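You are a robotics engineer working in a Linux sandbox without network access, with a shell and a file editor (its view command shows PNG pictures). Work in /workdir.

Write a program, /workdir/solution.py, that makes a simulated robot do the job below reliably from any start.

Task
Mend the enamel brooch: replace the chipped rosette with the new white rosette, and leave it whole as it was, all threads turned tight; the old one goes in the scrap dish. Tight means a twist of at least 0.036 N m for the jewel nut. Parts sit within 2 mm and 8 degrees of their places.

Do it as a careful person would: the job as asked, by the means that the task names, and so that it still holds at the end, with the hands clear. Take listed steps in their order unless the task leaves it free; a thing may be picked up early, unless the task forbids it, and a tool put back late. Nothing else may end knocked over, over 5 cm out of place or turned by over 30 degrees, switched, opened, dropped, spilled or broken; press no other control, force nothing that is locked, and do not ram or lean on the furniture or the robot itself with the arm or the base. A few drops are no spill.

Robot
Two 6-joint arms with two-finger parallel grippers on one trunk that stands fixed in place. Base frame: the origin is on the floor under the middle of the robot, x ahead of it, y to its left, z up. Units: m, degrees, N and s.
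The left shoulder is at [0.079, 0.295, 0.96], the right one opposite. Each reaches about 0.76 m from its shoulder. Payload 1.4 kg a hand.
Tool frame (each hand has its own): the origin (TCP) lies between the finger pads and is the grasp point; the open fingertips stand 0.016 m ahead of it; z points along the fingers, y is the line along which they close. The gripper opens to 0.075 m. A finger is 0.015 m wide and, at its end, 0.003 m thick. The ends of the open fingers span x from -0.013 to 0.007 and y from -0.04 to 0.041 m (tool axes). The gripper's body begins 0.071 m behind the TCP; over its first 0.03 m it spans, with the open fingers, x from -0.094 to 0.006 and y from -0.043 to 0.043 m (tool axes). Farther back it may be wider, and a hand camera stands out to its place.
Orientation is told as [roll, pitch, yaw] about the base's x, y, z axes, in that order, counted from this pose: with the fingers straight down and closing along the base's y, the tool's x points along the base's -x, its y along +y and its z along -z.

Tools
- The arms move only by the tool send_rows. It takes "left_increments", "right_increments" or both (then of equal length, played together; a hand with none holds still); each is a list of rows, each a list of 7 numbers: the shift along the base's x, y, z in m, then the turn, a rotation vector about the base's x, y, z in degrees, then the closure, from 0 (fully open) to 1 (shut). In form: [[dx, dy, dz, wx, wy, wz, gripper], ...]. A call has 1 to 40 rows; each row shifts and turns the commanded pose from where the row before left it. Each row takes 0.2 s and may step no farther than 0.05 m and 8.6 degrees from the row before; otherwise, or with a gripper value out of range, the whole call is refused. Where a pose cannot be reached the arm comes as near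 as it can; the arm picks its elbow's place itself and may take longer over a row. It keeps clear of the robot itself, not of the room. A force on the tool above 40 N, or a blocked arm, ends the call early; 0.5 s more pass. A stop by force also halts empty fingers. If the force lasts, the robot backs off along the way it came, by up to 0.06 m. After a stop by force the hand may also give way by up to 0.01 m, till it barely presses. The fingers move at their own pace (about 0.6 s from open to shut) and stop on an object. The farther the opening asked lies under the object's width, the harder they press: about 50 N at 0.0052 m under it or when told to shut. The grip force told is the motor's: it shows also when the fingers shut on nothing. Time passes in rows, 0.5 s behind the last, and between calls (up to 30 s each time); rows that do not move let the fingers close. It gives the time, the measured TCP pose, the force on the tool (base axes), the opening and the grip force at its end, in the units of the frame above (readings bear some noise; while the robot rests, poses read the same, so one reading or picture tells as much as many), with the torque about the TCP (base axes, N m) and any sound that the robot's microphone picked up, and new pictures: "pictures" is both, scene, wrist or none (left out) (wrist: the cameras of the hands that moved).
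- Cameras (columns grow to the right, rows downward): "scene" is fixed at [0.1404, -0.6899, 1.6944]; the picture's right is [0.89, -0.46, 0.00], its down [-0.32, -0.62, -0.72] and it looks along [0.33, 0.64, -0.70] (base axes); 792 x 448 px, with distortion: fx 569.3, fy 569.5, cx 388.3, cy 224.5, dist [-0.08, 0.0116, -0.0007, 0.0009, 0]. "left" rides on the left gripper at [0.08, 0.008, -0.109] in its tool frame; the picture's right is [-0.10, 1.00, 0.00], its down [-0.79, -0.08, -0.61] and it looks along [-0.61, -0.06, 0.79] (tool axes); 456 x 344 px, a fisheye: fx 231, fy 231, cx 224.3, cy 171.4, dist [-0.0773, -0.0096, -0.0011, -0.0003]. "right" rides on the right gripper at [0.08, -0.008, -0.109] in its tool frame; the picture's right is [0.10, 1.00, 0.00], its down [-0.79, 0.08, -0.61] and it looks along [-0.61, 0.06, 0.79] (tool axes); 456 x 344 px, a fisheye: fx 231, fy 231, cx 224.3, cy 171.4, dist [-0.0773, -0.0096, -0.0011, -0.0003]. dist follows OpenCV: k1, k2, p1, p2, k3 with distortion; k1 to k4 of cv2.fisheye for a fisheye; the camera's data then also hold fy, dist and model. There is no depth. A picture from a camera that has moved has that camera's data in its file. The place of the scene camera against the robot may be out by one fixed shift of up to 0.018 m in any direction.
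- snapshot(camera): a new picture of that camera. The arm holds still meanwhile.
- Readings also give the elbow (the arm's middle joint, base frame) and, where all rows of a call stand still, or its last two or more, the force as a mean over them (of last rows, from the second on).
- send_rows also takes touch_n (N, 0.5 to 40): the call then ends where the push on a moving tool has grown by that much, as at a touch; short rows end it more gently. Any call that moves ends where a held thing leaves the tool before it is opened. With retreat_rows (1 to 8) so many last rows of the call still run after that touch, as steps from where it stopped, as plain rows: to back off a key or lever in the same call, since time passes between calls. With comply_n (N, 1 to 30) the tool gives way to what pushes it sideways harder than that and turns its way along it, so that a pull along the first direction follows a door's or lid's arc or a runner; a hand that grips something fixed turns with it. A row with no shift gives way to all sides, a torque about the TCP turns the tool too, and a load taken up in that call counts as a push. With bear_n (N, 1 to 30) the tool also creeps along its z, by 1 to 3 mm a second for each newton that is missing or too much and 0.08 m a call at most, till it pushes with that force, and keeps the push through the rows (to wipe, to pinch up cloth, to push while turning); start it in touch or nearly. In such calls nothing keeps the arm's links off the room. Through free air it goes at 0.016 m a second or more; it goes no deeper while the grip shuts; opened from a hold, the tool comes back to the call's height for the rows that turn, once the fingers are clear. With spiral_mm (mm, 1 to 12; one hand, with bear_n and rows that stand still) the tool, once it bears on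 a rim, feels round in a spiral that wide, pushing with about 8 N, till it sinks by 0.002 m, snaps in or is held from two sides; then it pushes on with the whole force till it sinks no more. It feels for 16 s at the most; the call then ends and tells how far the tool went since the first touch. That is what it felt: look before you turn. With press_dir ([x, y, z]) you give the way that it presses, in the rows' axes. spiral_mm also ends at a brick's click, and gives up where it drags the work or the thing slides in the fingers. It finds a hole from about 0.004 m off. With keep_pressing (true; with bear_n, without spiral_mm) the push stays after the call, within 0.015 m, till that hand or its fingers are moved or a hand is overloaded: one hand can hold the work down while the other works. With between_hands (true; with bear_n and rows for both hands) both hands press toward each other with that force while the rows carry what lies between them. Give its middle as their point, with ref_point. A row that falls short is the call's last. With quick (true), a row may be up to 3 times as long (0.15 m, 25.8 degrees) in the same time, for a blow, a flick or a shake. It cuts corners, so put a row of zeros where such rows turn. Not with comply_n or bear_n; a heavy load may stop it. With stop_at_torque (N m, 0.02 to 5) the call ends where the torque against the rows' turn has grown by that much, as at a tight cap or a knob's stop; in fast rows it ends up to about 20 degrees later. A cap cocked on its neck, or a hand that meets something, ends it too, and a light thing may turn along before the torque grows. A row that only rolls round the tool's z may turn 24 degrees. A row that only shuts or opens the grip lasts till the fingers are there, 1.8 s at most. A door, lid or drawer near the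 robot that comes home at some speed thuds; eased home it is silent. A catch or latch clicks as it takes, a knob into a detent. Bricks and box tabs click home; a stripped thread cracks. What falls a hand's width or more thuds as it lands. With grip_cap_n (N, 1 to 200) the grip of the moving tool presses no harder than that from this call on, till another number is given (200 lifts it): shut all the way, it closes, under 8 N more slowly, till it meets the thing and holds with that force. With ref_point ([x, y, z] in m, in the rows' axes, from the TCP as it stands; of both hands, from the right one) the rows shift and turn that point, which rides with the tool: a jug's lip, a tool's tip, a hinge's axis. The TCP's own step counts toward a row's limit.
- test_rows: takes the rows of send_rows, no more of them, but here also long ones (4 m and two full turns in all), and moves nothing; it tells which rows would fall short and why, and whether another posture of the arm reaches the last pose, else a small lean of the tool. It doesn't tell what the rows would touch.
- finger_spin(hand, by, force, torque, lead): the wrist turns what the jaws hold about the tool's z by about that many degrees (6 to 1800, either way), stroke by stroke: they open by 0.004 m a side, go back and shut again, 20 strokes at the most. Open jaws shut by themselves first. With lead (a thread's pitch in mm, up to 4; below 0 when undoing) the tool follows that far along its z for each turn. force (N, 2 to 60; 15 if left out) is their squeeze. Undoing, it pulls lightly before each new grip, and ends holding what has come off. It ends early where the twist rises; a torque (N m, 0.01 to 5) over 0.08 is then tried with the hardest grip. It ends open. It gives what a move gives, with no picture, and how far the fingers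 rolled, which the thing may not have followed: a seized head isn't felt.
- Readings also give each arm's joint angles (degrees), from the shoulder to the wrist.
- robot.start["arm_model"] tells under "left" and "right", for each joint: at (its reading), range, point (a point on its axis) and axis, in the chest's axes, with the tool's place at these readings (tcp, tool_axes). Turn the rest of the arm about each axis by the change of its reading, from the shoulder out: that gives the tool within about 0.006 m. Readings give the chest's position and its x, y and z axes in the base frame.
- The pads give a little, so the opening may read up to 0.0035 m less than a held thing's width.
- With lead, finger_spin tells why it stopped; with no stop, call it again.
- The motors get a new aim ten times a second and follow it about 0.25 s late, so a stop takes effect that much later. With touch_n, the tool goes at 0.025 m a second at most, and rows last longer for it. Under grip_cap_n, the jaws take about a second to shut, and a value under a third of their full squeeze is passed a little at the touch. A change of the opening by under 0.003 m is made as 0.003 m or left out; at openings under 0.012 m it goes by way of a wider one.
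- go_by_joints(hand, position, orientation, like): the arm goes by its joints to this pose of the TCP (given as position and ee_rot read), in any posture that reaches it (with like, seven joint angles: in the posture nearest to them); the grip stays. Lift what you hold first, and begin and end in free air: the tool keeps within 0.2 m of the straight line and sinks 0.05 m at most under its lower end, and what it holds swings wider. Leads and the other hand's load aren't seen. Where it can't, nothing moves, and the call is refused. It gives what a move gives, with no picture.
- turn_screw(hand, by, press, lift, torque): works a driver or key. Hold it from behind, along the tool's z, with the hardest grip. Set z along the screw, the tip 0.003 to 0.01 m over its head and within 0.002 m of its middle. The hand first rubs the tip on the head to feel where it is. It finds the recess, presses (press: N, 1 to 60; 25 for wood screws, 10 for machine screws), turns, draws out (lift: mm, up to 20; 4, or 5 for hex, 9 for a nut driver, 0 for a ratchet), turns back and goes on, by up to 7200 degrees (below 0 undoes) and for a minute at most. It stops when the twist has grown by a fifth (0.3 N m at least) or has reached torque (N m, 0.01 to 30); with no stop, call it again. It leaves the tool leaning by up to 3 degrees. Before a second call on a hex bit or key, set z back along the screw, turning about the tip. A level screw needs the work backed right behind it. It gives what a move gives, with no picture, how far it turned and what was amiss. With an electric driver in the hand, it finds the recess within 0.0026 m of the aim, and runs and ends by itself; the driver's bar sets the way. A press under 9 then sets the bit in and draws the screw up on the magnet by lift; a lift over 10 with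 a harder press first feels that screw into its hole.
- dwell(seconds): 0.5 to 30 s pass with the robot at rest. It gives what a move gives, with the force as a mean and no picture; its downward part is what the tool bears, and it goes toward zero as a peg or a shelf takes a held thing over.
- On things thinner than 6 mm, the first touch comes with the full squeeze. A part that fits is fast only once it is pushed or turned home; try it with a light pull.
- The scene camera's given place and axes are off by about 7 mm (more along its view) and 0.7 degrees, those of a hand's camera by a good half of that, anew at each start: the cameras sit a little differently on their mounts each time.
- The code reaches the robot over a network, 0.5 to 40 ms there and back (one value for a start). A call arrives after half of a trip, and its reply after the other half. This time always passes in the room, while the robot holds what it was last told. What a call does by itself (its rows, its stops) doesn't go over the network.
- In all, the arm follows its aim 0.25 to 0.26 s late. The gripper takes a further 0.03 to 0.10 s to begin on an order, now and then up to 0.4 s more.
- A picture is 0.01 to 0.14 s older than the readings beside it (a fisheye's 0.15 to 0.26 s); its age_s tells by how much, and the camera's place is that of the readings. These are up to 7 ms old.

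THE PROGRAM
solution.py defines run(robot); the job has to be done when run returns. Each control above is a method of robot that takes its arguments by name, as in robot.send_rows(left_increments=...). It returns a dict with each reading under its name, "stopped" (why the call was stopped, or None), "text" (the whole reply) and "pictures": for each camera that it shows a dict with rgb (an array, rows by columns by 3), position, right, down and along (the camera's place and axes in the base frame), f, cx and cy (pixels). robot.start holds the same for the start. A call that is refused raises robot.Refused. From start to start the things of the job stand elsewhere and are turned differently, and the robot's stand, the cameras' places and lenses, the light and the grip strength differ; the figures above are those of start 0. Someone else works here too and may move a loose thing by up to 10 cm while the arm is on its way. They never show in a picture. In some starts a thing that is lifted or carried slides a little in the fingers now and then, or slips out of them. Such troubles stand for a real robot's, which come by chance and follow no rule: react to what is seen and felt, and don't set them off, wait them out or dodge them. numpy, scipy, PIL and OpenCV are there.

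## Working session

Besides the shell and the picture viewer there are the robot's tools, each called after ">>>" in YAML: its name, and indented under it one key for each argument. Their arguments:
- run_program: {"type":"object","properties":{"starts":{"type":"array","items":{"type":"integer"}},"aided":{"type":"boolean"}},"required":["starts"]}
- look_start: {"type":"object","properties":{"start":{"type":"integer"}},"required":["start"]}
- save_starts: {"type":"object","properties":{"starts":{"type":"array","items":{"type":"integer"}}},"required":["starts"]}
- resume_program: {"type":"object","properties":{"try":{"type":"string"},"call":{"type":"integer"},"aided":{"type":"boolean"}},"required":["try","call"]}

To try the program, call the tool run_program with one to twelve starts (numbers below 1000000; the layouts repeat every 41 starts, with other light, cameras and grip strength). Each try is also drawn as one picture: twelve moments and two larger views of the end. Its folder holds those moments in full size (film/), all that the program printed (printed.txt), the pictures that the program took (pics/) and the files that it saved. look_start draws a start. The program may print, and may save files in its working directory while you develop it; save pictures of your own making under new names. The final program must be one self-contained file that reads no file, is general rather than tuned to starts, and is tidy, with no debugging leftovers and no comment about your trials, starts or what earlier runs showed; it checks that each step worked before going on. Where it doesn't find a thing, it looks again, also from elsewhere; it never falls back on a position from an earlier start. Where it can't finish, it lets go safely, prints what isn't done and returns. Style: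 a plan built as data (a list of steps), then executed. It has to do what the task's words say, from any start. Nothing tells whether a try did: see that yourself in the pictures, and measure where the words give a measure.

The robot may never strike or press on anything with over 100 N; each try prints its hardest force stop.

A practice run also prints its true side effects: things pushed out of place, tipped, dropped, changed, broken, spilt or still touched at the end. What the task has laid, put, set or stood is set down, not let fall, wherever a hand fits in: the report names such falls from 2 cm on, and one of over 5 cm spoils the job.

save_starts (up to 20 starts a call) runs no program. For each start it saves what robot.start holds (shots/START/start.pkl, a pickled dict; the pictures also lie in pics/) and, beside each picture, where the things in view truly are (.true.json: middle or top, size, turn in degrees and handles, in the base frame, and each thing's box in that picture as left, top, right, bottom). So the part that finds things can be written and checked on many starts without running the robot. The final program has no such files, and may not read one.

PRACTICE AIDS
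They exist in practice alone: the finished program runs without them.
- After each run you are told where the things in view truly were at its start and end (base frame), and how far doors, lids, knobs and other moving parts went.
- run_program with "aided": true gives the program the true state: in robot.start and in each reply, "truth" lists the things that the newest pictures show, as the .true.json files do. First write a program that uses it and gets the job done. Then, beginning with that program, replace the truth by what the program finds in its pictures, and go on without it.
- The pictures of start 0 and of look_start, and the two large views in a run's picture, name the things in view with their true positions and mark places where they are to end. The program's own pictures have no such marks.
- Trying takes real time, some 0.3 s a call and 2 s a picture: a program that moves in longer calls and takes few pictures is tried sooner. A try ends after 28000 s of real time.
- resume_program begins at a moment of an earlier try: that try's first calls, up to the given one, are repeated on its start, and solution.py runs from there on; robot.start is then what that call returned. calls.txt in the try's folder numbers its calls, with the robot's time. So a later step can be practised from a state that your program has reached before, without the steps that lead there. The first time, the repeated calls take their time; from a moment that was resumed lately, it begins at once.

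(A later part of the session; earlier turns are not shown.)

```bash
cd /workdir; ls; wc -l src/*; cat build.sh
```

```text
__pycache__
an1.py
an2.py
an3.py
an4.py
ba.py
body.py
body_unscrew.py
build.sh
cam.py
d1.py
d2.py
dt.py
edges.py
ex
exp
exp_common.py
explore_lib.py
kin.py
lib.py
lp.py
m1.py
m2.py
m3.py
m4.py
m4b.py
mont.py
my
ne.py
ns.py
offs.py
ov.py
pics
plot.py
r1.py
r2.py
reach.py
rect.py
replay.py
runs
seg.sh
shots
sm.sh
solution.py
src
src_ctx3
src_ctx4
src_ctx5
src_ctx6
src_ctx7
src_ctx8
start0
survey.py
t1.py
t10.py
t11.py
t12.py
t2.py
t20.py
t21.py
t22.py
t23.py
t24.py
t25.py
t26.py
t3.py
t4.py
t5.py
t6.py
t7.py
t8.py
t9.py
ty.py
   89 src/a_base.py
  171 src/b_pic.py
  134 src/c_board.py
  370 src/d_arm.py
  207 src/e_parts.py
  934 src/f_job.py
   95 src/z_dev.py
 2000 total
#!/bin/bash
cd /workdir; cat src/[a-y]_*.py "$@" src/z_dev.py > solution.py; cat src/[a-y]_*.py > lib.py; python3 -m py_compile solution.py
```

```bash
cd /workdir; cat src/a_base.py src/b_pic.py src/c_board.py
```

```text
"""Mend the enamel brooch: swap the chipped rosette for the new one and screw the jewel nut tight.

The arm's readings are too coarse for a 3 mm post, so all places are given in the frame of the
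brooch board (origin on the mat under the post, x away from the robot, z up), and the hand camera
measures the hand against that board. Lengths are in metres, angles in degrees.
"""
from contextlib import suppress
from itertools import product

import cv2
import numpy as np
from scipy.spatial.transform import Rotation


class Trouble(Exception):
    """A step could not be done."""


class Setback(Trouble):
    """Something went wrong that a new attempt at the step may mend."""


class Stopped(Setback):
    """The robot ended a move early."""


# ---------------------------------------------------------------- rigid motions

UP = np.array([0., 0., 1.])
FINGERS_DOWN = np.diag([-1., 1., -1.])


def pose(R=np.eye(3), p=(0, 0, 0)):
    T = np.eye(4)
    T[:3, :3], T[:3, 3] = R, p
    return T


def inv(T):
    return pose(T[:3, :3].T, -T[:3, :3].T @ T[:3, 3])


def apply(T, points):
    return np.asarray(points) @ T[:3, :3].T + T[:3, 3]


def shift(x=0., y=0., z=0.):
    return pose(p=(x, y, z))


def turn(axis, degrees):
    return pose(Rotation.from_euler(axis, degrees, degrees=True).as_matrix())


def rotvec(R):
    return Rotation.from_matrix(R[:3, :3]).as_rotvec()


def twist(d):
    """The small motion [shift, rotation vector in radians] as a pose."""
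    return pose(Rotation.from_rotvec(d[3:]).as_matrix(), d[:3])


def untwist(T):
    return np.r_[T[:3, 3], rotvec(T)]


def wrap(angle, period=360.):
    return (angle + period / 2) % period - period / 2


def yaw_of(T):
    return np.degrees(np.arctan2(T[1, 0] - T[0, 1], T[0, 0] + T[1, 1]))


def tilt_of(T):
    return np.degrees(np.arccos(np.clip(T[2, 2], -1, 1)))


def unit(v):
    return v / (np.linalg.norm(v, axis=-1, keepdims=True) + 1e-12)


def ring(angles):
    """Level unit vectors at these angles (radians)."""
    angles = np.asarray(angles, float)
    return np.stack([np.cos(angles), np.sin(angles), 0 * angles], -1)


# ---------------------------------------------------------------- pictures

class Picture:
    """A picture of a fisheye hand camera. `camera` is its pose in the board's frame, once known."""

    def __init__(self, data, opening):
        self.rgb = data["rgb"].astype(np.float32)
        self.focal = np.array([data["f"], data.get("fy", data["f"])])
        self.middle = np.array([data["cx"], data["cy"]])
        self.dist = np.asarray(data["dist"], float)
        self.opening = opening
        self.camera = None
        self.hidden = np.zeros(self.rgb.shape[:2], bool)      # by the hand
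        self.covered = self.hidden                            # the board, by the things on it

    def _bend(self, t):
        k, t2 = self.dist, t * t
        return 1 + t2 * (k[0] + t2 * (k[1] + t2 * (k[2] + t2 * k[3])))

    def project(self, camera, points):
        c = apply(inv(camera), points)
        r = np.hypot(c[..., 0], c[..., 1]) + 1e-12
        t = np.arctan2(r, c[..., 2])
        bent = np.where(t < 1.5, t * self._bend(t), 9.)
        return c[..., :2] * (bent / r)[..., None] * self.focal + self.middle

    def rays(self, pixels):
        m = (np.asarray(pixels, float) - self.middle) / self.focal
        d = np.hypot(m[..., 0], m[..., 1]) + 1e-12
        t = d
        for _ in range(12):
            t = np.minimum(d / self._bend(t), 1.5)
        return np.concatenate([m * (np.sin(t) / d)[..., None], np.cos(t)[..., None]], -1)

    def on_plane(self, camera, rays, z=0.):
        d = rays @ camera[:3, :3].T
        return camera[:2, 3] + d[..., :2] * ((camera[2, 3] - z) / np.maximum(-d[..., 2], 1e-3))[..., None]

    def sample(self, image, pixels, how=cv2.INTER_CUBIC):
        pixels = np.asarray(pixels, np.float32)
        return cv2.remap(image, pixels[..., 0], pixels[..., 1], how)

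    def shows(self, pixels, covered=False):
        size = np.array(self.hidden.shape[::-1])
        ij = np.clip(np.round(pixels).astype(int), 0, size - 1)
        return ~(self.hidden | covered)[ij[..., 1], ij[..., 0]]

    def outline(self, camera, points):
        """Mask of the pixels that the convex body with these corners covers."""
        t = np.linspace(0, 1, 4)[:, None, None, None]
        points = (points[None, :, None] * t + points[None, None, :] * (1 - t)).reshape(-1, 3)
        mask = np.zeros(self.hidden.shape, np.uint8)
        hull = cv2.convexHull(np.round(self.project(camera, points)).astype(np.int32))
        return cv2.fillConvexPoly(mask, hull, 1) > 0

    def hide_hand(self, mount, margin):
        """Marks the gripper and the dark rim of the lens as showing nothing of the scene."""
        v, u = np.indices(self.hidden.shape)
        mask = np.hypot(u - self.middle[0], v - self.middle[1]) > .98 * self.focal[0]
        mask |= v > self.project(mount, np.array([.008, 0, -.062]))[1]
        for side in (1, -1):
            for body in FINGER_BODIES:
                mask |= self.outline(mount, (body + [0, self.opening / 2, 0]) * [1, side, 1])
        self.hidden = grow(mask, margin)
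        self.hidden[:4] = self.hidden[-4:] = self.hidden[:, :4] = self.hidden[:, -4:] = True

    def edge_normals(self, camera, points, outward, along):
        """Where these edge points lie in the picture, and the picture's direction across each edge."""
        uv = self.project(camera, points)
        n = unit((self.project(camera, points + 1e-4 * along) - uv)[:, ::-1] * [1, -1])
        side = ((self.project(camera, points + 1e-4 * outward) - uv) * n).sum(1)
        return uv, n * np.where(side < 0, -1, 1)[:, None]

    def slopes(self, image, uv, n, reach):
        """The image's rise across each edge, at half-pixel steps up to `reach` pixels to either side."""
        s = np.arange(-reach - 1.5, reach + 1.51, .5)
        across, along = n[:, None] * s[None, :, None], n[:, ::-1] * [1, -1]
        profile = sum(self.sample(image, (uv + k * along)[:, None] + across) for k in (-.8, 0, .8)) / 3
        return s[2:-2], profile[:, 4:] - profile[:, :-4]

    def jacobian(self, camera, points, n):
        """How far the points move along n (pixels) when the camera is moved by a small twist."""
        uv = self.project(camera, points)
        g = np.stack([((self.project(camera, points + 1e-6 * e) - uv) * n).sum(1) for e in np.eye(3)], 1) / 1e-6
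        return -np.hstack([g, np.cross(points, g)])

    def balance(self, grey_points):
        """Takes out the colour cast and evens the brightness, by points that are known to be grey."""
        pixels = self.project(self.camera, grey_points)
        pixels = pixels[self.shows(pixels, self.covered)]
        if len(pixels) > 10:
            grey = np.median(self.sample(self.rgb, pixels[None])[0], 0)
            self.rgb = self.rgb * (np.sqrt(100 * grey.mean()) / grey).astype(np.float32)

    def warmth(self):
        """Near 0 for what is grey or white, over 0.2 for wood and gold."""
        soft = cv2.GaussianBlur(self.rgb, (0, 0), .8)
        return (soft[..., 0] - soft[..., 2]) / (soft[..., 0] + soft[..., 2] + 10)


def grow(mask, pixels):
    kernel = cv2.getStructuringElement(cv2.MORPH_ELLIPSE, (2 * pixels + 1,) * 2)
    return cv2.dilate(mask.astype(np.uint8), kernel) > 0


def peaks(steps, slopes):
    """Place and height of the steepest rise in each row; the height is 0 where there is no peak."""
    rows, k = np.arange(len(slopes)), np.argmax(slopes[:, 1:-1], 1) + 1
    a, b, c = slopes[rows, k - 1], slopes[rows, k], slopes[rows, k + 1]
    place = steps[k] + .25 * np.clip((a - c) / np.minimum(a - 2 * b + c, -1e-6), -2, 2)
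    return place, np.where((b >= a) & (b >= c), b, 0)


def robust_step(A, r, weights, scale, prior, pull):
    """Solves A x = r without heeding outliers, against the prior (x + pull)' prior (x + pull)."""
    x = np.zeros(A.shape[1])
    for _ in range(6):
        w = weights / (1 + ((r - A @ x) / scale) ** 2)
        H = A.T @ (A * w[:, None])
        x = np.linalg.solve(H + prior, A.T @ (w * r) - prior @ pull)
    return x, H


# ---------------------------------------------------------------- the camera's place on the hand

# One finger in the tool's frame, with y counted from its gripping face.
FINGER_BODIES = [
    np.array([[.0065, 0, .0154], [.0065, .003, .0154], [-.006, 0, .0154], [.0055, .0078, -.010],
              [.0055, 0, -.010], [-.027, 0, -.010]]),
    np.array([[.0055, .0078, -.010], [.0055, 0, -.010], [-.027, 0, -.010], [.0055, .034, -.072],
              [.0055, 0, -.072], [-.09, 0, -.072]])]


def finger_edges(opening):
    """Points on the outline of both fingers, with the outward and the lengthwise direction."""
    z, t = np.linspace(.0124, -.0306, 22), np.linspace(0, 1, 16)
    back = np.c_[0 * z + .0055, np.interp(z, [-.0306, -.0102, .0124], [.01607, .0076, .00358]), z]
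    face = np.c_[-.0065 - .03 * t, np.interp(t, [0, .35, 1], [-.0002, -.0003, .0008]), .0139 - .036 * t]
    points = np.vstack([back, face, [.0064, .0013, .0154]]) + [0, opening / 2, 0]
    outward = np.repeat([[0, 1., 0], [0, -1, 0], [1, 0, 0]], [22, 16, 1], 0)
    along = np.repeat([[0, .3, -1], [-.6, 0, -.72], [0, 1, 0]], [22, 16, 1], 0)
    return [np.vstack([a, a * [1, -1, 1]]) for a in (points, outward, along)]


def calibrate_mount(pictures, nominal):
    """The camera's pose in the tool's frame, from the outline of the fingers, and its uncertainty."""
    def contrast(picture, mount, reach):
        points, outward, along = finger_edges(picture.opening)
        uv, n = picture.edge_normals(mount, points, outward, along)
        steps, slopes = picture.slopes(picture.rgb, uv, n, reach)
        return picture.jacobian(mount, points, n), steps, np.linalg.norm(slopes, axis=2)

    line = np.arange(-.013, .0131, .001)
    shifts = np.stack(np.meshgrid(line, line, line), -1).reshape(-1, 3)
    score = -.5 * (shifts ** 2).sum(1) / .0035 ** 2
    for picture in pictures:
        A, steps, slopes = contrast(picture, nominal, 22)
        edge = np.tanh(slopes / 25) - np.tanh(np.roll(slopes, 6, 1) / 25)
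        k = np.clip(np.round((shifts @ A[:, :3].T - steps[0]) * 2).astype(int), 0, len(steps) - 1)
        score += edge[np.arange(len(A)), k].sum(1)
    mount = shift(*shifts[np.argmax(score)]) @ nominal
    prior = np.diag([1 / .0035 ** 2] * 3 + [1 / .005 ** 2] * 3) * .5 ** 2
    for reach, scale in ((4, 1.5), (3, .8), (2, .5), (2, .3), (2, .3)):
        found = [contrast(picture, mount, reach) for picture in pictures]
        r, height = np.hstack([peaks(steps, slopes) for _, steps, slopes in found])
        weights = (height > 9) * height ** 2 / (height ** 2 + 25 ** 2)
        x, H = robust_step(np.vstack([f[0] for f in found]), r, weights, scale, prior, untwist(mount @ inv(nominal)))
        mount = twist(x) @ mount
    return mount, .5 * np.sqrt(np.trace(np.linalg.inv(H + prior)[:3, :3]))


# ---------------------------------------------------------------- the board

MAT = np.array([.104, .244])            # half sizes of the grey mat
BOARD = np.array([.1093, .2497])        # half sizes of the wooden board under it
MAT_THICKNESS = .0013
PEGS = np.array([[-.04, .17], [.05, .095], [.05, .17], [-.04, .095]])
PEG_RADIUS, PEG_HEIGHT = .012, .008
BLOCK, BLOCK_HEIGHT = .024, .024        # half size and height of the block that holds the brooch
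BLOCK_CORNERS = np.array(list(product((-BLOCK, BLOCK), (-BLOCK, BLOCK), (0, BLOCK_HEIGHT))))
MAT_POINTS = np.array([[x, y, 0] for x in np.linspace(-.09, .09, 7) for y in np.linspace(-.22, .22, 15)])
BENCH_HEIGHTS = (.76, .72, .80, .68, .84)

# Colour mixes in which the edges of the mat, the board, a peg and the block are clean steps.
EDGE_MIXES = np.array([[1, 0, -.55], [0, -1, 0], [1, 0, -1], [1, 0, -1]], np.float32)
EDGE_WEIGHTS = np.array([1, 1, 2, 1.5])
EDGE_BLUR = np.array([-.45, .3, .2, .1])    # pixels by which blur shifts these edges


def board_edges(eye):
    """Points on the board's edges as seen from `eye`: place, rising side, direction and kind."""
    found = []

    def line(a, b, rising, kind, count):
        t = (np.arange(count)[:, None] + .5) / count
        a, b = np.array(a, float), np.array(b, float)
        found.append((a + t * (b - a), np.tile(rising, (count, 1)), np.tile(unit(b - a), (count, 1)), [kind] * count))

    for s in (1, -1):
        for (x, y), kind in ((MAT, 0), (BOARD, 1)):
            for a, b, rising, count in (((s * x, -y), (s * x, y), (s, 0), 80), ((-x, s * y), (x, s * y), (0, s), 34)):
                beyond = np.dot(eye[:2] - a, rising) > 0
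                if not (kind and beyond):
                    z = -MAT_THICKNESS * (kind or beyond)
                    line((*a, z), (*b, z), (*rising, 0), kind, count)
        if s * eye[0] > .06:
            line((s * BLOCK, -.022, 0), (s * BLOCK, .022, 0), (-s, 0, 0), 3, 20)
        if s * eye[1] > .06:
            line((-.022, s * BLOCK, 0), (.022, s * BLOCK, 0), (0, -s, 0), 3, 20)
    for peg in PEGS:
        away = np.arctan2(peg[1] - eye[1], peg[0] - eye[0])
        for angles, z in ((np.linspace(-1.4, 1.4, 16), PEG_HEIGHT), (np.pi + np.linspace(-1.3, 1.3, 6), 0)):
            u = ring(away + angles)
            found.append((np.r_[peg, z] + PEG_RADIUS * u, -u, np.cross(UP, u), [2] * len(u)))
    return [np.concatenate(column) for column in zip(*found)]


def track_board(picture, camera, guess, spread):
    """Refines the camera's pose on the board's edges, given a guess and its covariance.

    Returns the pose, its information matrix and the share of the edge points that agree with it.
    """
    images = [picture.rgb @ mix for mix in EDGE_MIXES]
    noise = .6
    prior = np.linalg.inv(spread) * noise ** 2
    for reach, scale in ((7, 3), (5, 1.5), (3, 1), (2, .6), (2, .35), (1.5, .25)):
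        points, rising, along, kind = board_edges(camera[:3, 3])
        uv, n = picture.edge_normals(camera, points, rising, along)
        seen = picture.shows(uv, picture.covered) & ((kind != 1) | (reach < 4))
        r, height = np.zeros((2, len(uv)))
        for k in np.unique(kind[seen]):
            these = seen & (kind == k)
            r[these], height[these] = peaks(*picture.slopes(images[k], uv[these], n[these], reach))
        r -= EDGE_BLUR[kind]
        good = height > np.where(kind == 3, 8, 12)
        if good.sum() < 25:
            return guess, np.zeros((6, 6)), 0.
        A = picture.jacobian(camera, points[good], n[good])
        x, H = robust_step(A, r[good], EDGE_WEIGHTS[kind[good]], scale, prior, untwist(camera @ inv(guess)))
        camera = twist(x) @ camera
    agree = np.zeros(len(uv), bool)
    agree[good] = np.abs(r[good] - A @ x) < .7
    on_pegs = agree[seen & (kind == 2)]
    return camera, H / noise ** 2, min(agree[seen].mean(), on_pegs.mean() + .2 if len(on_pegs) > 15 else 1)


def pull_to_mat(picture, guess, start):
    """Draws a rough camera pose (`start` metres off) onto the mat's border and the pegs."""
    warmth = cv2.GaussianBlur(np.clip(picture.warmth(), 0, .28), (0, 0), .7)
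    border = (warmth < .14) & grow(warmth >= .14, 1) & ~picture.hidden
    uv = np.argwhere(border)[:, ::-1].astype(float)
    n = unit(np.stack([cv2.Sobel(warmth, cv2.CV_32F, *d)[border] for d in ((1, 0), (0, 1))], 1))
    rays, beside = picture.rays(uv), picture.rays(uv + n)
    sides, half = np.array([[-1., 0], [1, 0], [0, -1], [0, 1]]), np.repeat(MAT, 2)
    at_eye = np.eye(6)
    at_eye[:3, 3:] = -np.cross(np.eye(3), guess[:3, 3]).T
    prior = at_eye.T @ np.diag([1 / .02 ** 2] * 3 + [1 / .08 ** 2] * 3) @ at_eye
    camera = guess
    for tolerance in np.geomspace(start, .002, 10):
        at = picture.on_plane(camera, rays)
        step = picture.on_plane(camera, beside) - at
        facing, k = unit(step), np.argmax(step @ sides.T, 1)
        rising = sides[k]
        off = (at * rising).sum(1) - half[k]
        good = ((facing * rising).sum(1) > .9) & (np.abs(off) < 2 * tolerance)
        good &= (np.abs(at) < MAT + 2 * tolerance).all(1) & (np.linalg.norm(step, axis=1) < .008)
        points = np.c_[at - off[:, None] * rising, 0 * off]
        radial = picture.on_plane(camera, rays, PEG_HEIGHT / 2)[:, None] - PEGS[:3]
        miss = np.linalg.norm(radial + unit(facing)[:, None] * PEG_RADIUS, axis=2)
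        j = np.argmin(miss, 1)
        on_peg = (miss.min(1) < 2 * tolerance + .003) & ~good
        points[on_peg] = np.c_[PEGS[j] - facing * PEG_RADIUS, 0 * off + PEG_HEIGHT / 2][on_peg]
        rising = np.where(on_peg[:, None], facing, rising)
        off = np.where(on_peg, np.maximum(miss.min(1) - .002, 0), off)
        good |= on_peg
        if good.sum() < 30:
            break
        rising = np.c_[rising, 0 * off][good]
        q, across = picture.edge_normals(camera, points[good], rising, np.cross(UP, rising))
        A, w = picture.jacobian(camera, points[good], across), 1 / (1 + (off[good] / tolerance) ** 2) ** 2
        r = ((uv[good] - q) * across).sum(1)
        x, _ = robust_step(A, r, w, 1e3, prior * (tolerance / .001) ** 2, untwist(camera @ inv(guess)))
        camera = twist(x) @ camera
    return camera


def board_guesses(picture, camera):
    """Likely poses of the board in the frame in which the camera's pose is given, the best first."""
    cell, band = .006, .024
    grey = np.where(picture.warmth() < .14, 1., -1.).astype(np.float32) * ~picture.hidden
    x, y = np.meshgrid(np.arange(-.1, 1.1, cell), np.arange(-.8, .8, cell), indexing="ij")
    u = np.stack(np.meshgrid(*[np.arange(-50, 51) * cell] * 2, indexing="ij"), -1)
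    found = []
    for height in BENCH_HEIGHTS:
        top = picture.sample(grey, picture.project(camera, np.stack([x, y, 0 * x + height], -1)), cv2.INTER_LINEAR)
        for yaw in range(-90, 90, 5):
            outside = (np.abs(u @ turn("z", yaw)[:2, :2]) - MAT).max(-1)
            template = np.select([outside < -band, outside < 0, outside < band], [.3, 1, -1.3], 0).astype(np.float32)
            score = cv2.filter2D(top, -1, template, borderType=cv2.BORDER_CONSTANT)
            best = np.unravel_index(np.argmax(score), score.shape)
            found.append((score[best] * (1 - abs(height - BENCH_HEIGHTS[0])), x[best], y[best], height, yaw))
    found.sort(reverse=True)
    return [shift(*f[1:4]) @ turn("z", f[4] + flip) for f in found[:6] for flip in (0, 180)]
```

```bash
cd /workdir; cat src/d_arm.py
```

```text
# ---------------------------------------------------------------- one arm

JOINTS = [0, 1, 3, 4, 5, 6]                             # the third of the seven readings is no joint
FRICTION = np.array([.47, 1.6, .95, .85, .85, .85])     # how far a joint trails its command
PULSE = np.array([.78, 2.6, 1.3, 1.35, 1.35, 1.2])      # the short push that just moves a joint
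SCATTER = np.array([.07, .16, .25, .14, .06, .07])      # how far such a push may miss
BACKLASH = np.array([.15, .06, .06, .06, .08, .06])     # play between a motor and its link
STRAIGHT_ELBOW = 13.7                                   # the elbow's reading when the arm is stretched out
EASY = 45.                                              # the ease from which the arm keeps steady
TIP = np.array([0., 0., .016])                          # between the fingertips, in the tool's frame
OPENING = .075


def grip_pose(point, yaw, lean=0.):
    """The tool's pose with its fingertips about `point`, leaning toward the camera's side."""
    return shift(*point) @ turn("z", yaw) @ turn("y", -lean) @ pose(FINGERS_DOWN) @ shift(*-TIP)


def hand_yaw(tool):
    return yaw_of(tool @ pose(FINGERS_DOWN))


class Arm:
    """Moves one arm by its joints against their friction, and tracks where it truly is on the board."""

    def __init__(self, robot, side):
        self.robot, self.side = robot, side
        start, model = robot.start, robot.start["arm_model"][side]
        chest = pose(np.array(start["chest axes"]).T, start["chest position"])
        self.zero, self.limits = np.array(model["at"])[JOINTS], np.array(model["range"], float)[JOINTS]
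        self.limits += np.array([[5, -5], [5, -5], [16, -5], [3, -3], [4, -4], [4, -4]])
        self.pivots = apply(chest, np.array(model["point"])[JOINTS])
        self.axes = unit(np.array(model["axis"])[JOINTS] @ chest[:3, :3].T)
        self.home = chest @ pose(Rotation.from_matrix(np.array(model["tool_axes"]).T).as_matrix(), model["tcp"])
        self.q = self.read_joints(start)
        self.reading, self.command, self.closure = start, self.q.copy(), 0.
        self.unsent = np.zeros(6)                       # what is left over, as rows count in four decimals
        self.pulse, self.friction = PULSE, FRICTION     # both are learnt as the arm moves
        self.bias = np.zeros(6)                         # command less angle at which a joint is at rest
        self.base = np.eye(4)                           # the robot's base in the board's frame
        self.offset, self.play = np.zeros((2, 6))       # true joint angle less its reading
        self.doubt = None                               # covariance of base, offset and play
        data = start["pictures"][side]
        axes = Rotation.from_matrix(np.array([data["right"], data["down"], data["along"]]).T)
        self.nominal_mount = inv(self.forward(self.q)) @ pose(axes.as_matrix(), data["position"])
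        self.mount = self.nominal_mount
        self.finger_pictures = [Picture(data, self.opening)]

    # -- kinematics

    def chain(self, q):
        """The tool's pose at these joint angles, and each joint's twist."""
        T, twists = np.eye(4), []
        for axis, pivot, angle in zip(self.axes, self.pivots, np.radians(q - self.zero)):
            a, p = T[:3, :3] @ axis, apply(T, pivot)
            twists.append([p[1] * a[2] - p[2] * a[1], p[2] * a[0] - p[0] * a[2], p[0] * a[1] - p[1] * a[0], *a])
            R = cv2.Rodrigues(axis * angle)[0]
            T = T @ pose(R, pivot - R @ pivot)
        return T @ self.home, np.array(twists).T

    def forward(self, q):
        return self.chain(q)[0]

    def rates(self, q, point):
        """Motion of a point of the tool (metres) and the tool's turn (radians), per degree of each joint."""
        T, twists = self.chain(q)
        linear = twists[:3] + np.cross(twists[3:].T, apply(T, point)).T
        return T, np.radians(np.vstack([linear, twists[3:]]))

    def read_joints(self, reading):
        """The joint angles, made finer with the help of the tool's pose."""
        q = np.array(reading[self.side + "_joint angles"])[JOINTS]
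        T, J = self.rates(q, np.zeros(3))
        R = Rotation.from_euler("xyz", reading[self.side + "_ee_rot"], degrees=True).as_matrix() @ FINGERS_DOWN
        miss = np.r_[reading[self.side + "_position"] - T[:3, 3], rotvec(R @ T[:3, :3].T)]
        w = np.repeat([1e4, 1e3], 3)
        A = np.vstack([J * w[:, None], np.eye(6) / .06])
        return q + np.linalg.lstsq(A, np.r_[miss * w, np.zeros(6)], rcond=None)[0]

    def solve(self, target, near=None):
        """Joint readings at which the tool truly has this pose on the board, or None."""
        target = inv(self.base) @ target
        q = (self.q if near is None else near) + self.offset
        q[2] = max(q[2], STRAIGHT_ELBOW + 15)
        for _ in range(25):
            T, J = self.rates(q, np.zeros(3))
            miss = np.r_[target[:3, 3] - T[:3, 3], rotvec(target @ inv(T))]
            if np.abs(miss).max() < 1e-5:
                q = q - self.offset
                q[5] = wrap(q[5])
                return q if self.margin(q) >= 0 else None
            step = np.linalg.solve(J.T @ J + 1e-10 * np.eye(6), J.T @ miss)
            step *= min(1, 30 / np.abs(step).max())
            q = q + step * min(1, .6 * (q[2] - STRAIGHT_ELBOW) / max(-step[2], 1e-6))
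        return None

    def heading(self, point):
        """The direction in which the arm stretches out to a point of the board."""
        x, y, _ = point - apply(self.base, self.pivots[0])
        return np.degrees(np.arctan2(y, x))

    def ease(self, targets):
        """How many degrees the joints keep from their limits at these poses; negative if one is out of reach."""
        q, least = self.q, np.inf
        for target in targets:
            q = self.solve(target, q)
            if q is None:
                return -1.
            least = min(least, q[2] - self.limits[2, 0], 5 * self.margin(q))
        return least

    def margin(self, q):
        return min((q - self.limits[:, 0]).min(), (self.limits[:, 1] - q).min())

    @property
    def tool(self):
        """The tool's true pose on the board."""
        return self.base @ self.forward(self.q + self.offset + self.play)

    @property
    def tip(self):
        return apply(self.tool, TIP)

    @property
    def opening(self):
        return self.reading[self.side + "_gripper_width"]

    # -- readings and pictures

    def note(self, reading):
        """Takes in a reply of the robot: the play follows the motors, and doubt grows with the way gone."""
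        q = self.read_joints(reading)
        moved, self.q, self.reading = q - self.q, q, reading
        moved = moved * (np.abs(moved) > .05)
        self.play = np.clip(self.play - moved, np.minimum(self.play, -BACKLASH), np.maximum(self.play, BACKLASH))
        if self.doubt is not None:
            kept = np.exp(-np.abs(moved) / .5)
            self.play = np.where(kept < .3, np.clip(self.play, -BACKLASH, BACKLASH), self.play)
            keep = np.r_[np.ones(12), kept]
            growth = np.r_[np.zeros(6), .002 * np.abs(moved), .15 ** 2 * (1 - kept ** 2) + .02 ** 2]
            self.doubt = self.doubt * np.outer(keep, keep) + np.diag(growth)

    def jostled(self):
        """Allows for the loose board having been shifted by the hand."""
        self.doubt = self.doubt + np.diag(np.r_[.001, .001, 0, 0, 0, .008, np.zeros(12)] ** 2)

    def snapshot(self):
        picture = Picture(self.robot.snapshot(camera=self.side)["pictures"][self.side], self.opening)
        picture.hide_hand(self.mount, 4)
        return picture

    def camera_rates(self):
        """The camera's twist on the board per unit of base, offset and play."""
        twists = self.chain(self.q + self.offset + self.play)[1]
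        turns = self.base[:3, :3] @ twists[3:]
        joints = np.radians(np.vstack([self.base[:3, :3] @ twists[:3] + np.cross(self.base[:3, 3], turns.T).T, turns]))
        return np.hstack([np.eye(6), joints, joints])

    def register(self, picture):
        """Finds the board in a picture and corrects the arm's model by it. Tells whether that worked."""
        guess, J = self.tool @ self.mount, self.camera_rates()
        spread = J @ self.doubt @ J.T + np.diag([1e-4 ** 2] * 3 + [5e-4 ** 2] * 3)
        sure = np.sqrt(np.trace(spread[3:, 3:])) < .02
        best = None
        for start in (0, .012, .03) if sure else (.03, .012):
            camera = pull_to_mat(picture, guess, start) if start else guess
            result = track_board(picture, camera, guess, spread * (4 if start else 1))
            best = result if best is None or result[2] > best[2] else best
            if best[2] > .72:
                break
        camera, information, picture.share = best
        picture.camera = guess
        if picture.share < .55:
            return False
        prior = np.linalg.inv(self.doubt)
        gain = self.doubt @ J.T @ np.linalg.inv(spread)
        picture.jump = untwist(inv(guess @ inv(self.mount)) @ camera @ inv(self.mount))
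        for _ in range(3):
            x = gain @ untwist(camera @ inv(self.tool @ self.mount))
            self.base = twist(x[:6]) @ self.base
            self.offset, self.play = self.offset + x[6:12], self.play + x[12:]
        self.doubt = np.linalg.inv(prior + J.T @ information @ J)
        picture.camera = self.tool @ self.mount
        picture.doubt = J @ self.doubt @ J.T
        return True

    def find_board(self, picture):
        """Looks for the board anywhere in the picture."""
        best = (0, None)
        for board in board_guesses(picture, self.forward(self.q) @ self.mount):
            self.start_tracking(inv(board))
            self.register(picture)
            best = max(best, (picture.share, board), key=lambda b: b[0])
            if picture.share > .8:
                return True
        self.start_tracking(inv(best[1]))
        return self.register(picture) and picture.share > .65

    def relocate(self, picture):
        """Finds the board near where it was or, failing that, anywhere; the arm's own errors stay known."""
        known = self.base, self.offset, self.play, self.doubt
        self.doubt = self.doubt + np.diag(np.r_[.02, .02, 0, 0, 0, .1, np.zeros(12)] ** 2)
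        if self.register(picture) and picture.share > .65 or self.find_board(picture):
            return True
        self.base, self.offset, self.play, self.doubt = known
        return False

    def calibrate(self):
        """Measures the camera's place on the hand again, with one more picture of the fingers."""
        self.finger_pictures.append(self.snapshot())
        self.mount, u = calibrate_mount(self.finger_pictures, self.nominal_mount)
        self.doubt = self.doubt + np.diag(np.r_[np.zeros(6), [.3] * 6, np.zeros(6)] ** 2)
        log("mount", (self.mount - self.nominal_mount)[:3, 3] * 1e3, u * 1e3)

    def start_tracking(self, base):
        self.base, self.offset, self.play = base, np.zeros(6), np.zeros(6)
        self.doubt = np.diag(np.r_[.03, .03, .03, .006, .006, .1, [2.] * 6, [.15] * 6] ** 2)

    # -- moving

    def send(self, commands, **options):
        """Runs through these joint commands, one row each (more where a row would be too long)."""
        rows, last = [], self.forward(self.command)
        for q in commands:
            T = self.forward(q)
            step = np.r_[T[:3, 3] - last[:3, 3], np.degrees(rotvec(T @ inv(last)))]
            parts = int(max(np.linalg.norm(step[:3]) / .048, np.linalg.norm(step[3:]) / 8.4)) + 1
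            for _ in range(parts):
                row = np.round(step / parts + self.unsent, 4)
                self.unsent = self.unsent + step / parts - row
                rows.append([*map(float, row), self.closure])
            last = T
        for i in range(0, len(rows), 40):
            reply = self.robot.send_rows(**{self.side + "_increments": rows[i:i + 40]}, **options)
            self.note(reply)
            if reply["stopped"] or "out of reach" in reply["text"]:
                self.rest()
                raise Stopped(reply["stopped"] or "a move fell short")
        self.command = np.array(commands[-1], float)

    def rest(self):
        """Makes the present pose the commanded one, which is not known exactly after a stop."""
        self.command, self.unsent = self.q.copy(), np.zeros(6)
        now = [list(self.reading[f"{self.side}_{name}"]) for name in ("position", "ee_rot", "joint angles")]
        with suppress(self.robot.Refused):
            self.note(self.robot.go_by_joints(hand=self.side, position=now[0], orientation=now[1], like=now[2]))

    def follow(self, path, free=True, **options):
        """Moves through these joint angles, a row each, leading every joint by its friction."""
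        path, start = np.array(path), self.q
        steps = np.diff(np.vstack([start, path]), axis=0)
        commands = list(path + self.bias + np.clip(steps / .08, -1, 1) * self.friction)
        self.send(commands + [commands[-1], path[-1] + self.bias], **options)
        if free:
            lag = path[-1] - self.q
            way = np.sign(steps[-1]) * (np.abs(steps[-2:]).min(0) > .08) * (np.abs(path[-1] - start) > 1.5)
            short = .15 * np.clip(lag * way, -1, 1)
            self.friction = np.clip(self.friction + short, .6 * FRICTION, 1.5 * FRICTION)
            self.bias = np.clip(self.bias + .4 * short * way, -.4, .4)

    def line(self, target, speed=.02, point=TIP):
        """Joint angles that take a point of the tool straight to where the target pose has it, or None."""
        start = self.base @ self.forward(self.q + self.offset)
        a, b = apply(start, point), apply(target, point)
        ahead = self.heading((a + b) / 2)
        spin = wrap(hand_yaw(target) - ahead) - wrap(hand_yaw(start) - ahead)
        rest = rotvec(inv(turn("z", spin) @ start) @ target)
        count = int(1.25 * max(np.linalg.norm(b - a) / speed, (abs(spin) + np.degrees(np.linalg.norm(rest))) / 6.5)) + 2
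        path, q = [], self.q
        for t in np.arange(1, count + 1) / count:
            t -= .1 * np.sin(2 * np.pi * t)
            R = (turn("z", t * spin) @ start @ twist(np.r_[0, 0, 0, t * rest]))[:3, :3]
            q = self.solve(pose(R, a + t * (b - a) - R @ point), q)
            if q is None:
                return None
            path.append(q)
        return path

    def go(self, target, speed=.02, free=True, point=TIP, **options):
        path = self.line(target, speed, point)
        if path is None:
            end = self.solve(target)
            if end is None:
                raise Setback("the place is out of the arm's reach")
            path = np.linspace(self.q, end, int(np.abs(end - self.q).max() / 5) + 4)[1:]
        self.follow(path, free, **options)

    def nudge(self, change, free=True, harder=0.):
        """Turns joints by small angles with one short push each. Tells which of them stuck."""
        way, start = np.sign(change), self.q
        self.send([start + self.bias + way * (self.pulse + harder) + 1.25 * change, start + self.bias + change])
        moved = self.q - start
        stuck = (way != 0) & (np.abs(moved) < np.maximum(.04, .25 * np.abs(change)))
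        if free:
            short = .25 * np.clip((change - moved) * way, -.5, .35) + .03 * stuck
            self.pulse = np.clip(self.pulse + short, .6 * PULSE, 1.7 * PULSE)
            self.bias = np.clip(self.bias + .4 * short * way, -.4, .4)
        return stuck

    def miss(self, target, point=TIP):
        """Shift of a point of the tool, and turn of the tool, that are still needed."""
        tool = self.tool
        return np.r_[apply(target, point) - apply(tool, point), np.degrees(rotvec(target @ inv(tool)))]

    def is_near(self, target, across, height, angle=1.5, point=TIP):
        miss = np.abs(self.miss(target, point))
        return np.hypot(*miss[:2]) < across and miss[2] < height and miss[3:].max() < angle

    def creep(self, target, across, height, angle=1., point=TIP, free=True, stride=.004, tries=6):
        """Nudges the tool to the target, a short stride up or down at a time. Gives up where it is blocked."""
        tolerance = np.array([across, across, height, angle, angle, angle])
        harder, stalls = np.zeros(6), 0
        for _ in range(tries + int(abs(self.miss(target, point)[2]) / stride * 1.5)):
            if self.is_near(target, across, height, angle, point):
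                return True
            miss = self.miss(target, point)
            miss[2] = np.clip(miss[2], -stride * (np.hypot(*miss[:2]) < across + .0015), stride)
            J = self.rates(self.q + self.offset, point)[1]
            J = np.vstack([self.base[:3, :3] @ J[:3], np.degrees(self.base[:3, :3] @ J[3:])])
            change = fewest_joints(J / tolerance[:, None], miss / tolerance)
            change *= np.abs(change) > .02
            if not change.any():
                break
            change *= min(1, 2 / np.abs(change).max())
            slack = np.clip(self.play + np.sign(change) * BACKLASH, -2 * BACKLASH, 2 * BACKLASH)
            before = self.tip[2]
            stuck = self.nudge(change + slack * (slack * change > 0), free, harder)
            if not free:
                harder = np.minimum((harder + .15 * PULSE) * stuck, .4 * PULSE)
                stalls = (stalls + 1) * (miss[2] < -height and self.tip[2] - before > .3 * miss[2])
                if stalls == 3:
                    break
        return False

    def set_opening(self, width):
        self.closure = float(np.clip(1 - width / OPENING, 0, 1))
        if abs(width - self.opening) > .002:
            self.send([self.command] * 2)

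    def shut(self, squeeze):
        self.closure = 1.
        self.send([self.command] * 4, grip_cap_n=squeeze)

    def hover(self, x, y):
        """Moves the hand at its present height to a place in the robot's own frame."""
        self.start_tracking(np.eye(4))
        self.go(grip_pose([x, y, self.tip[2]], 0, 12))

    def park(self):
        """Moves the hand out of the other arm's way."""
        self.hover(.27, 1.05 * self.pivots[0, 1])


def fewest_joints(J, miss):
    """Joint changes that cancel most of the miss; each joint used costs its own scatter."""
    best = (np.inf, None)
    for code in range(1, 64):
        used = (code >> np.arange(6)) & 1 > 0
        A = J[:, used]
        x = np.linalg.solve(A.T @ A + .3 * np.eye(A.shape[1]), A.T @ miss)
        left = np.abs(A @ x - miss)
        cost = (left ** 2 + 20 * np.maximum(left - .7, 0) ** 2).sum()
        cost += (A ** 2).sum(0) @ (SCATTER[used] ** 2 + (.15 * x) ** 2)
        if cost < best[0]:
            change = np.zeros(6)
            change[used] = x
            best = (cost, change)
    return best[1]
```

```bash
cd /workdir; cat src/e_parts.py
```

```text
# ---------------------------------------------------------------- what the things look like

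GREY, WOOD = (.33, .33, .33), (.41, .34, .25)       # shares of red, green and blue
CELL = .002
GRID = np.stack(np.meshgrid(np.arange(-.2, .14, CELL), np.arange(-.35, .35, CELL), indexing="ij"), -1)


def top_view(picture, image, z, covered):
    """An image as seen from above on the plane at height z, and which of its cells truly show."""
    pixels = picture.project(picture.camera, np.dstack([GRID, np.full(GRID.shape[:2], z)]))
    return picture.sample(image, pixels, cv2.INTER_LINEAR), picture.shows(pixels, covered).astype(np.float32)


def mean_over(region, top, seen):
    """The mean of what shows in this region round each cell, and the share of the region that shows."""
    region = region.astype(np.float32) / region.sum()
    total, share = (cv2.filter2D(a, -1, region, borderType=cv2.BORDER_CONSTANT) for a in (top * seen, seen))
    return total / np.maximum(share, .05), share


def patch(half):
    return np.stack(np.meshgrid(*[np.arange(-int(half / CELL), int(half / CELL) + 1) * CELL] * 2, indexing="ij"), -1)


def best_of(fits):
    """The pose with the highest score, with that score."""
    return max(fits, key=lambda found: found[1], default=(None, 0.))


class Shape:
    """A thing with an outline. Its frame has the origin under its middle."""

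    radius = height = face = 0.         # `face` is the height of its coloured surface
    period = 360.                       # the turn after which it looks the same
    sway = 1.                           # how far a fit may tilt it from a guess
    mix = (1, 0, -1)                    # a colour mix that rises across its outline
    tint, least_tint = mix, 0           # a colour mix in which it stands out from other things
    colour = GREY

    def edges(self, eye):
        """Points of the outline, the direction in which the colour mix rises, and the edge's direction."""
        raise NotImplementedError

    def corners(self):
        rim = 1.05 * self.radius * ring(np.arange(10) * np.pi / 5)
        return np.vstack([rim, rim + self.height * UP])

    def misfit(self, picture, covered, T, swell, reach):
        """For the outline's points that show: their motion per twist of the pose, their miss and their contrast."""
        camera = inv(T) @ picture.camera
        points, rising, along = self.edges(camera[:3, 3])
        uv, n = picture.edge_normals(camera, points, rising, along)
        seen = picture.shows(uv, covered)
        image = picture.rgb @ np.array(self.mix, np.float32)
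        r, rise = peaks(*picture.slopes(image, uv + swell * n, n, reach))
        return np.c_[-picture.jacobian(camera, points, n), np.ones(len(r))], r, rise, seen

    def fit(self, views, guess, sigma, reach=4):
        """Refines a pose on the outline in some pictures, each given with its covered pixels.

        Returns the pose and the share of the edge points that agree with it.
        """
        T, swell = guess, 0.
        prior = np.diag(1 / np.r_[sigma[:3], np.radians(sigma[3:]), .4] ** 2) * .5 ** 2
        for reach, scale in ((reach, reach / 2), (3, 1), (2, .6), (2, .4), (1.5, .3)):
            A, r, rise, seen = map(np.concatenate, zip(*[self.misfit(*view, T, swell, reach) for view in views]))
            if seen.sum() < 8:
                return guess, 0.
            good = seen & (rise > 10)
            weights = good * rise ** 2 / (rise ** 2 + 20 ** 2)
            x, _ = robust_step(A, r, weights, scale, prior, np.r_[untwist(inv(guess) @ T), swell])
            T, swell = T @ twist(x[:6]), swell + x[6]
        agree = good & (np.abs(r - A @ x) < .8) & (abs(swell) < 1.2)
        return T, agree.sum() / max(seen.sum(), .4 * len(seen))

    def fit_any_turn(self, views, guess, sigma):
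        turns = np.array([0, .25, -.25, .5]) * self.period if self.period < 360 else [0]
        return best_of(self.fit(views, guess @ turn("z", angle), sigma, 5) for angle in turns)

    def fit_freely(self, views, guess, reach=4):
        return self.fit(views, guess, np.array([.006, .006, .008, self.sway, self.sway, 12]), reach)

    def has_colour(self, picture, T):
        """Whether what shows inside the outline is more like this thing than like wood or the mat."""
        points = self.edges(apply(inv(T), picture.camera[:3, 3]))[0]
        points[:, :2] *= 1 - .0025 / self.radius
        pixels = picture.project(picture.camera, apply(T, points))
        rgb = picture.sample(picture.rgb, pixels[None])[0][picture.shows(pixels)].sum(0)
        own, wood, grey = np.linalg.norm(rgb / (rgb.sum() + 1) - np.array([self.colour, WOOD, GREY]), axis=1)
        return own < wood and own < grey + .04

    def likely_places(self, picture, covered, count=5):
        """Rays from the camera toward the spots that have most nearly this thing's colour and size."""
        top, seen = top_view(picture, picture.rgb @ np.array(self.tint, np.float32), self.face + .004, covered)
        r = np.linalg.norm(patch(self.radius + .012), axis=-1)
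        inside, share = mean_over(r < .9 * self.radius, top, seen)
        score = (inside - mean_over((r > self.radius + .002) & (r < self.radius + .011), top, seen)[0]) * (share > .6)
        for _ in range(count):
            best = np.unravel_index(np.argmax(score), score.shape)
            if score[best] > self.least_tint:
                yield np.r_[GRID[best], self.face + .004] - picture.camera[:3, 3]
            score[np.linalg.norm(GRID - GRID[best], axis=-1) < self.radius + .004] = 0

    def likely_poses(self, picture, covered, ray):
        """Tilted poses near a ray from the camera that are worth a fit."""
        return []


class Rosette(Shape):
    height, face, least_tint, sway = .0056, .0037, 15, 12.

    def __init__(self, radius, petals, mix, tint, colour):
        self.radius, self.petals, self.period = radius, petals, 360 / petals
        self.mix, self.tint, self.colour = mix, tint, colour
        self.middle = radius / (1 + np.sin(np.pi / petals))     # of the round end of a petal

    def edges(self, eye):
        petal, angle = np.meshgrid(np.arange(self.petals) * 2 * np.pi / self.petals, np.linspace(-1.35, 1.35, 9))
        u = ring((petal + angle).ravel())
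        points = self.middle * ring(petal.ravel()) + (self.radius - self.middle - .0006) * u + self.face * UP
        return points, -u, np.cross(UP, u)

    def likely_poses(self, picture, covered, ray, count=8, tries=12000):
        """Of many poses at any tilt near the ray, those whose outline stands out best."""
        random, eye = np.random.default_rng(0).uniform, picture.camera[:3, 3]
        tilts = np.radians(60) * random(0, 1, (tries, 1)) ** .7 * ring(random(0, 2 * np.pi, tries))
        R = (Rotation.from_rotvec(tilts) * Rotation.from_rotvec(random(0, 2 * np.pi, (tries, 1)) * UP)).as_matrix()
        z = self.radius * np.sin(np.linalg.norm(tilts, axis=1)) + .04 * random(0, 1, tries) ** 3
        places = eye + ray * ((z + self.face - eye[2]) / ray[2])[:, None] - self.face * R[:, :, 2]
        places[:, :2] += random(-.25, .25, (tries, 2)) * self.radius
        image = cv2.GaussianBlur(picture.rgb @ np.array(self.mix, np.float32), (0, 0), 1)
        points, inward, _ = (a[::2] for a in self.edges(eye))
        inner, outer = (picture.project(picture.camera, (points + s * inward) @ R.transpose(0, 2, 1) + places[:, None])
                        for s in (.0018, -.0018))
        rise = np.tanh((picture.sample(image, inner) - picture.sample(image, outer)) / 30)
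        score = np.where(picture.shows(outer, covered), rise, .3).sum(1)
        return [pose(R[k], places[k]) for k in np.argsort(-score)[:count]]


class Nut(Shape):
    """The nut, told by its red jewel."""

    radius, height, face = .007, .0125, .009
    mix, tint, least_tint, colour = (1, -1.8, .6), (1, -1.3, 0), 35, (.58, .21, .21)
    circles = np.array([[.0059, .0077], [.0034, .0125]])        # radius and height

    def edges(self, eye):
        u = ring(np.arange(28) * np.pi / 14)
        rings = self.circles[:, :1, None] * u + self.circles[:, 1:, None] * UP
        shadow = eye + (rings - eye) * eye[2] / (eye[2] - rings[..., 2:])
        return rings[np.argmax((shadow * u).sum(-1), 0), np.arange(len(u))], -u, np.cross(UP, u)


class Back(Shape):
    """The brooch's back, told by its two leaves. Its origin is where the first rosette lies."""

    mix = (-.6, 1, -.4)
    leaf = np.array([[-.0155, .005], [-.0252, .0063], [-.0343, .0147], [-.0393, .0276], [-.0257, .0267],
                     [-.0142, .0208], [-.0105, .0125]])

    def edges(self, eye):
        t = np.linspace(.15, .85, 5)[:, None, None]
        a, b = self.leaf[:-1], self.leaf[1:]
        points = np.c_[(a + t * (b - a)).reshape(-1, 2), np.full(5 * len(a), -.001)]
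        along = np.c_[np.tile(unit(b - a), (5, 1)), np.zeros(5 * len(a))]
        return [np.vstack([v, v * [1, -1, 1]]) for v in (points, np.cross(along, UP), along)]

    def corners(self):
        half = np.c_[np.vstack([self.leaf, [[.006, .016], [.016, .006]]]), np.zeros(len(self.leaf) + 2)]
        return np.vstack([half, half * [1, -1, 1]])


class Dish(Shape):
    half, height, floor = np.array([.05, .055]), .018, .004

    def corners(self):
        return np.array([[x * self.half[0], y * self.half[1], z]
                         for x in (-1, 1) for y in (-1, 1) for z in (0, self.height)])

    def find(self, picture, covered):
        """The likeliest pose of the shiny dish, whose rim is busy and whose floor is plain, and its score."""
        grey = np.log(cv2.GaussianBlur(picture.rgb[..., 1], (0, 0), .6) + 20)
        top, seen = top_view(picture, grey, .009, grow(picture.warmth() > .2, 2) & ~covered)
        seen, bare = (cv2.erode(a, np.ones((3, 3))) for a in (seen, top_view(picture, grey, .009, covered)[1]))
        slope = [cv2.Sobel(top, cv2.CV_32F, *d) / 8 * bare for d in ((0, 1), (1, 0))]
        busy = np.minimum(np.hypot(*slope), .08)
        best = (0, None)
        for yaw in range(-90, 90, 6):
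            axes = turn("z", yaw)[:2, :2]
            u = patch(.08) @ axes
            floor, share = mean_over((np.abs(u) < self.half - .018).all(-1), busy, seen)
            score = (share > .4) * 1.
            for k in (0, 1):
                across = np.minimum(np.abs(slope[0] * axes[0, k] + slope[1] * axes[1, k]), .08).astype(np.float32)
                for s in (1, -1):
                    side = (np.abs(s * u[..., k] - self.half[k] + .003) < .0045) & (np.abs(u[..., 1 - k]) < .043)
                    rim, share = mean_over(side, across, seen)
                    score *= np.where(share > .3, np.maximum(rim - floor, 0), .006) ** .25
            cell = np.unravel_index(np.argmax(score), score.shape)
            best = max(best, (score[cell], shift(*GRID[cell]) @ turn("z", yaw)), key=lambda b: b[0])
        return best[1], best[0]


WHITE = Rosette(.029, 8, (0, .2, .8), (0, .2, .8), (.35, .335, .315))
PINK = Rosette(.0219, 6, (.5, -1, .5), (.3, -1, .7), (.49, .21, .3))
YELLOW = Rosette(.0148, 6, (0, 1, -1), (-.3, 1, -.9), (.49, .4, .11))
NUT, BACK, DISH = Nut(), Back(), Dish()
```

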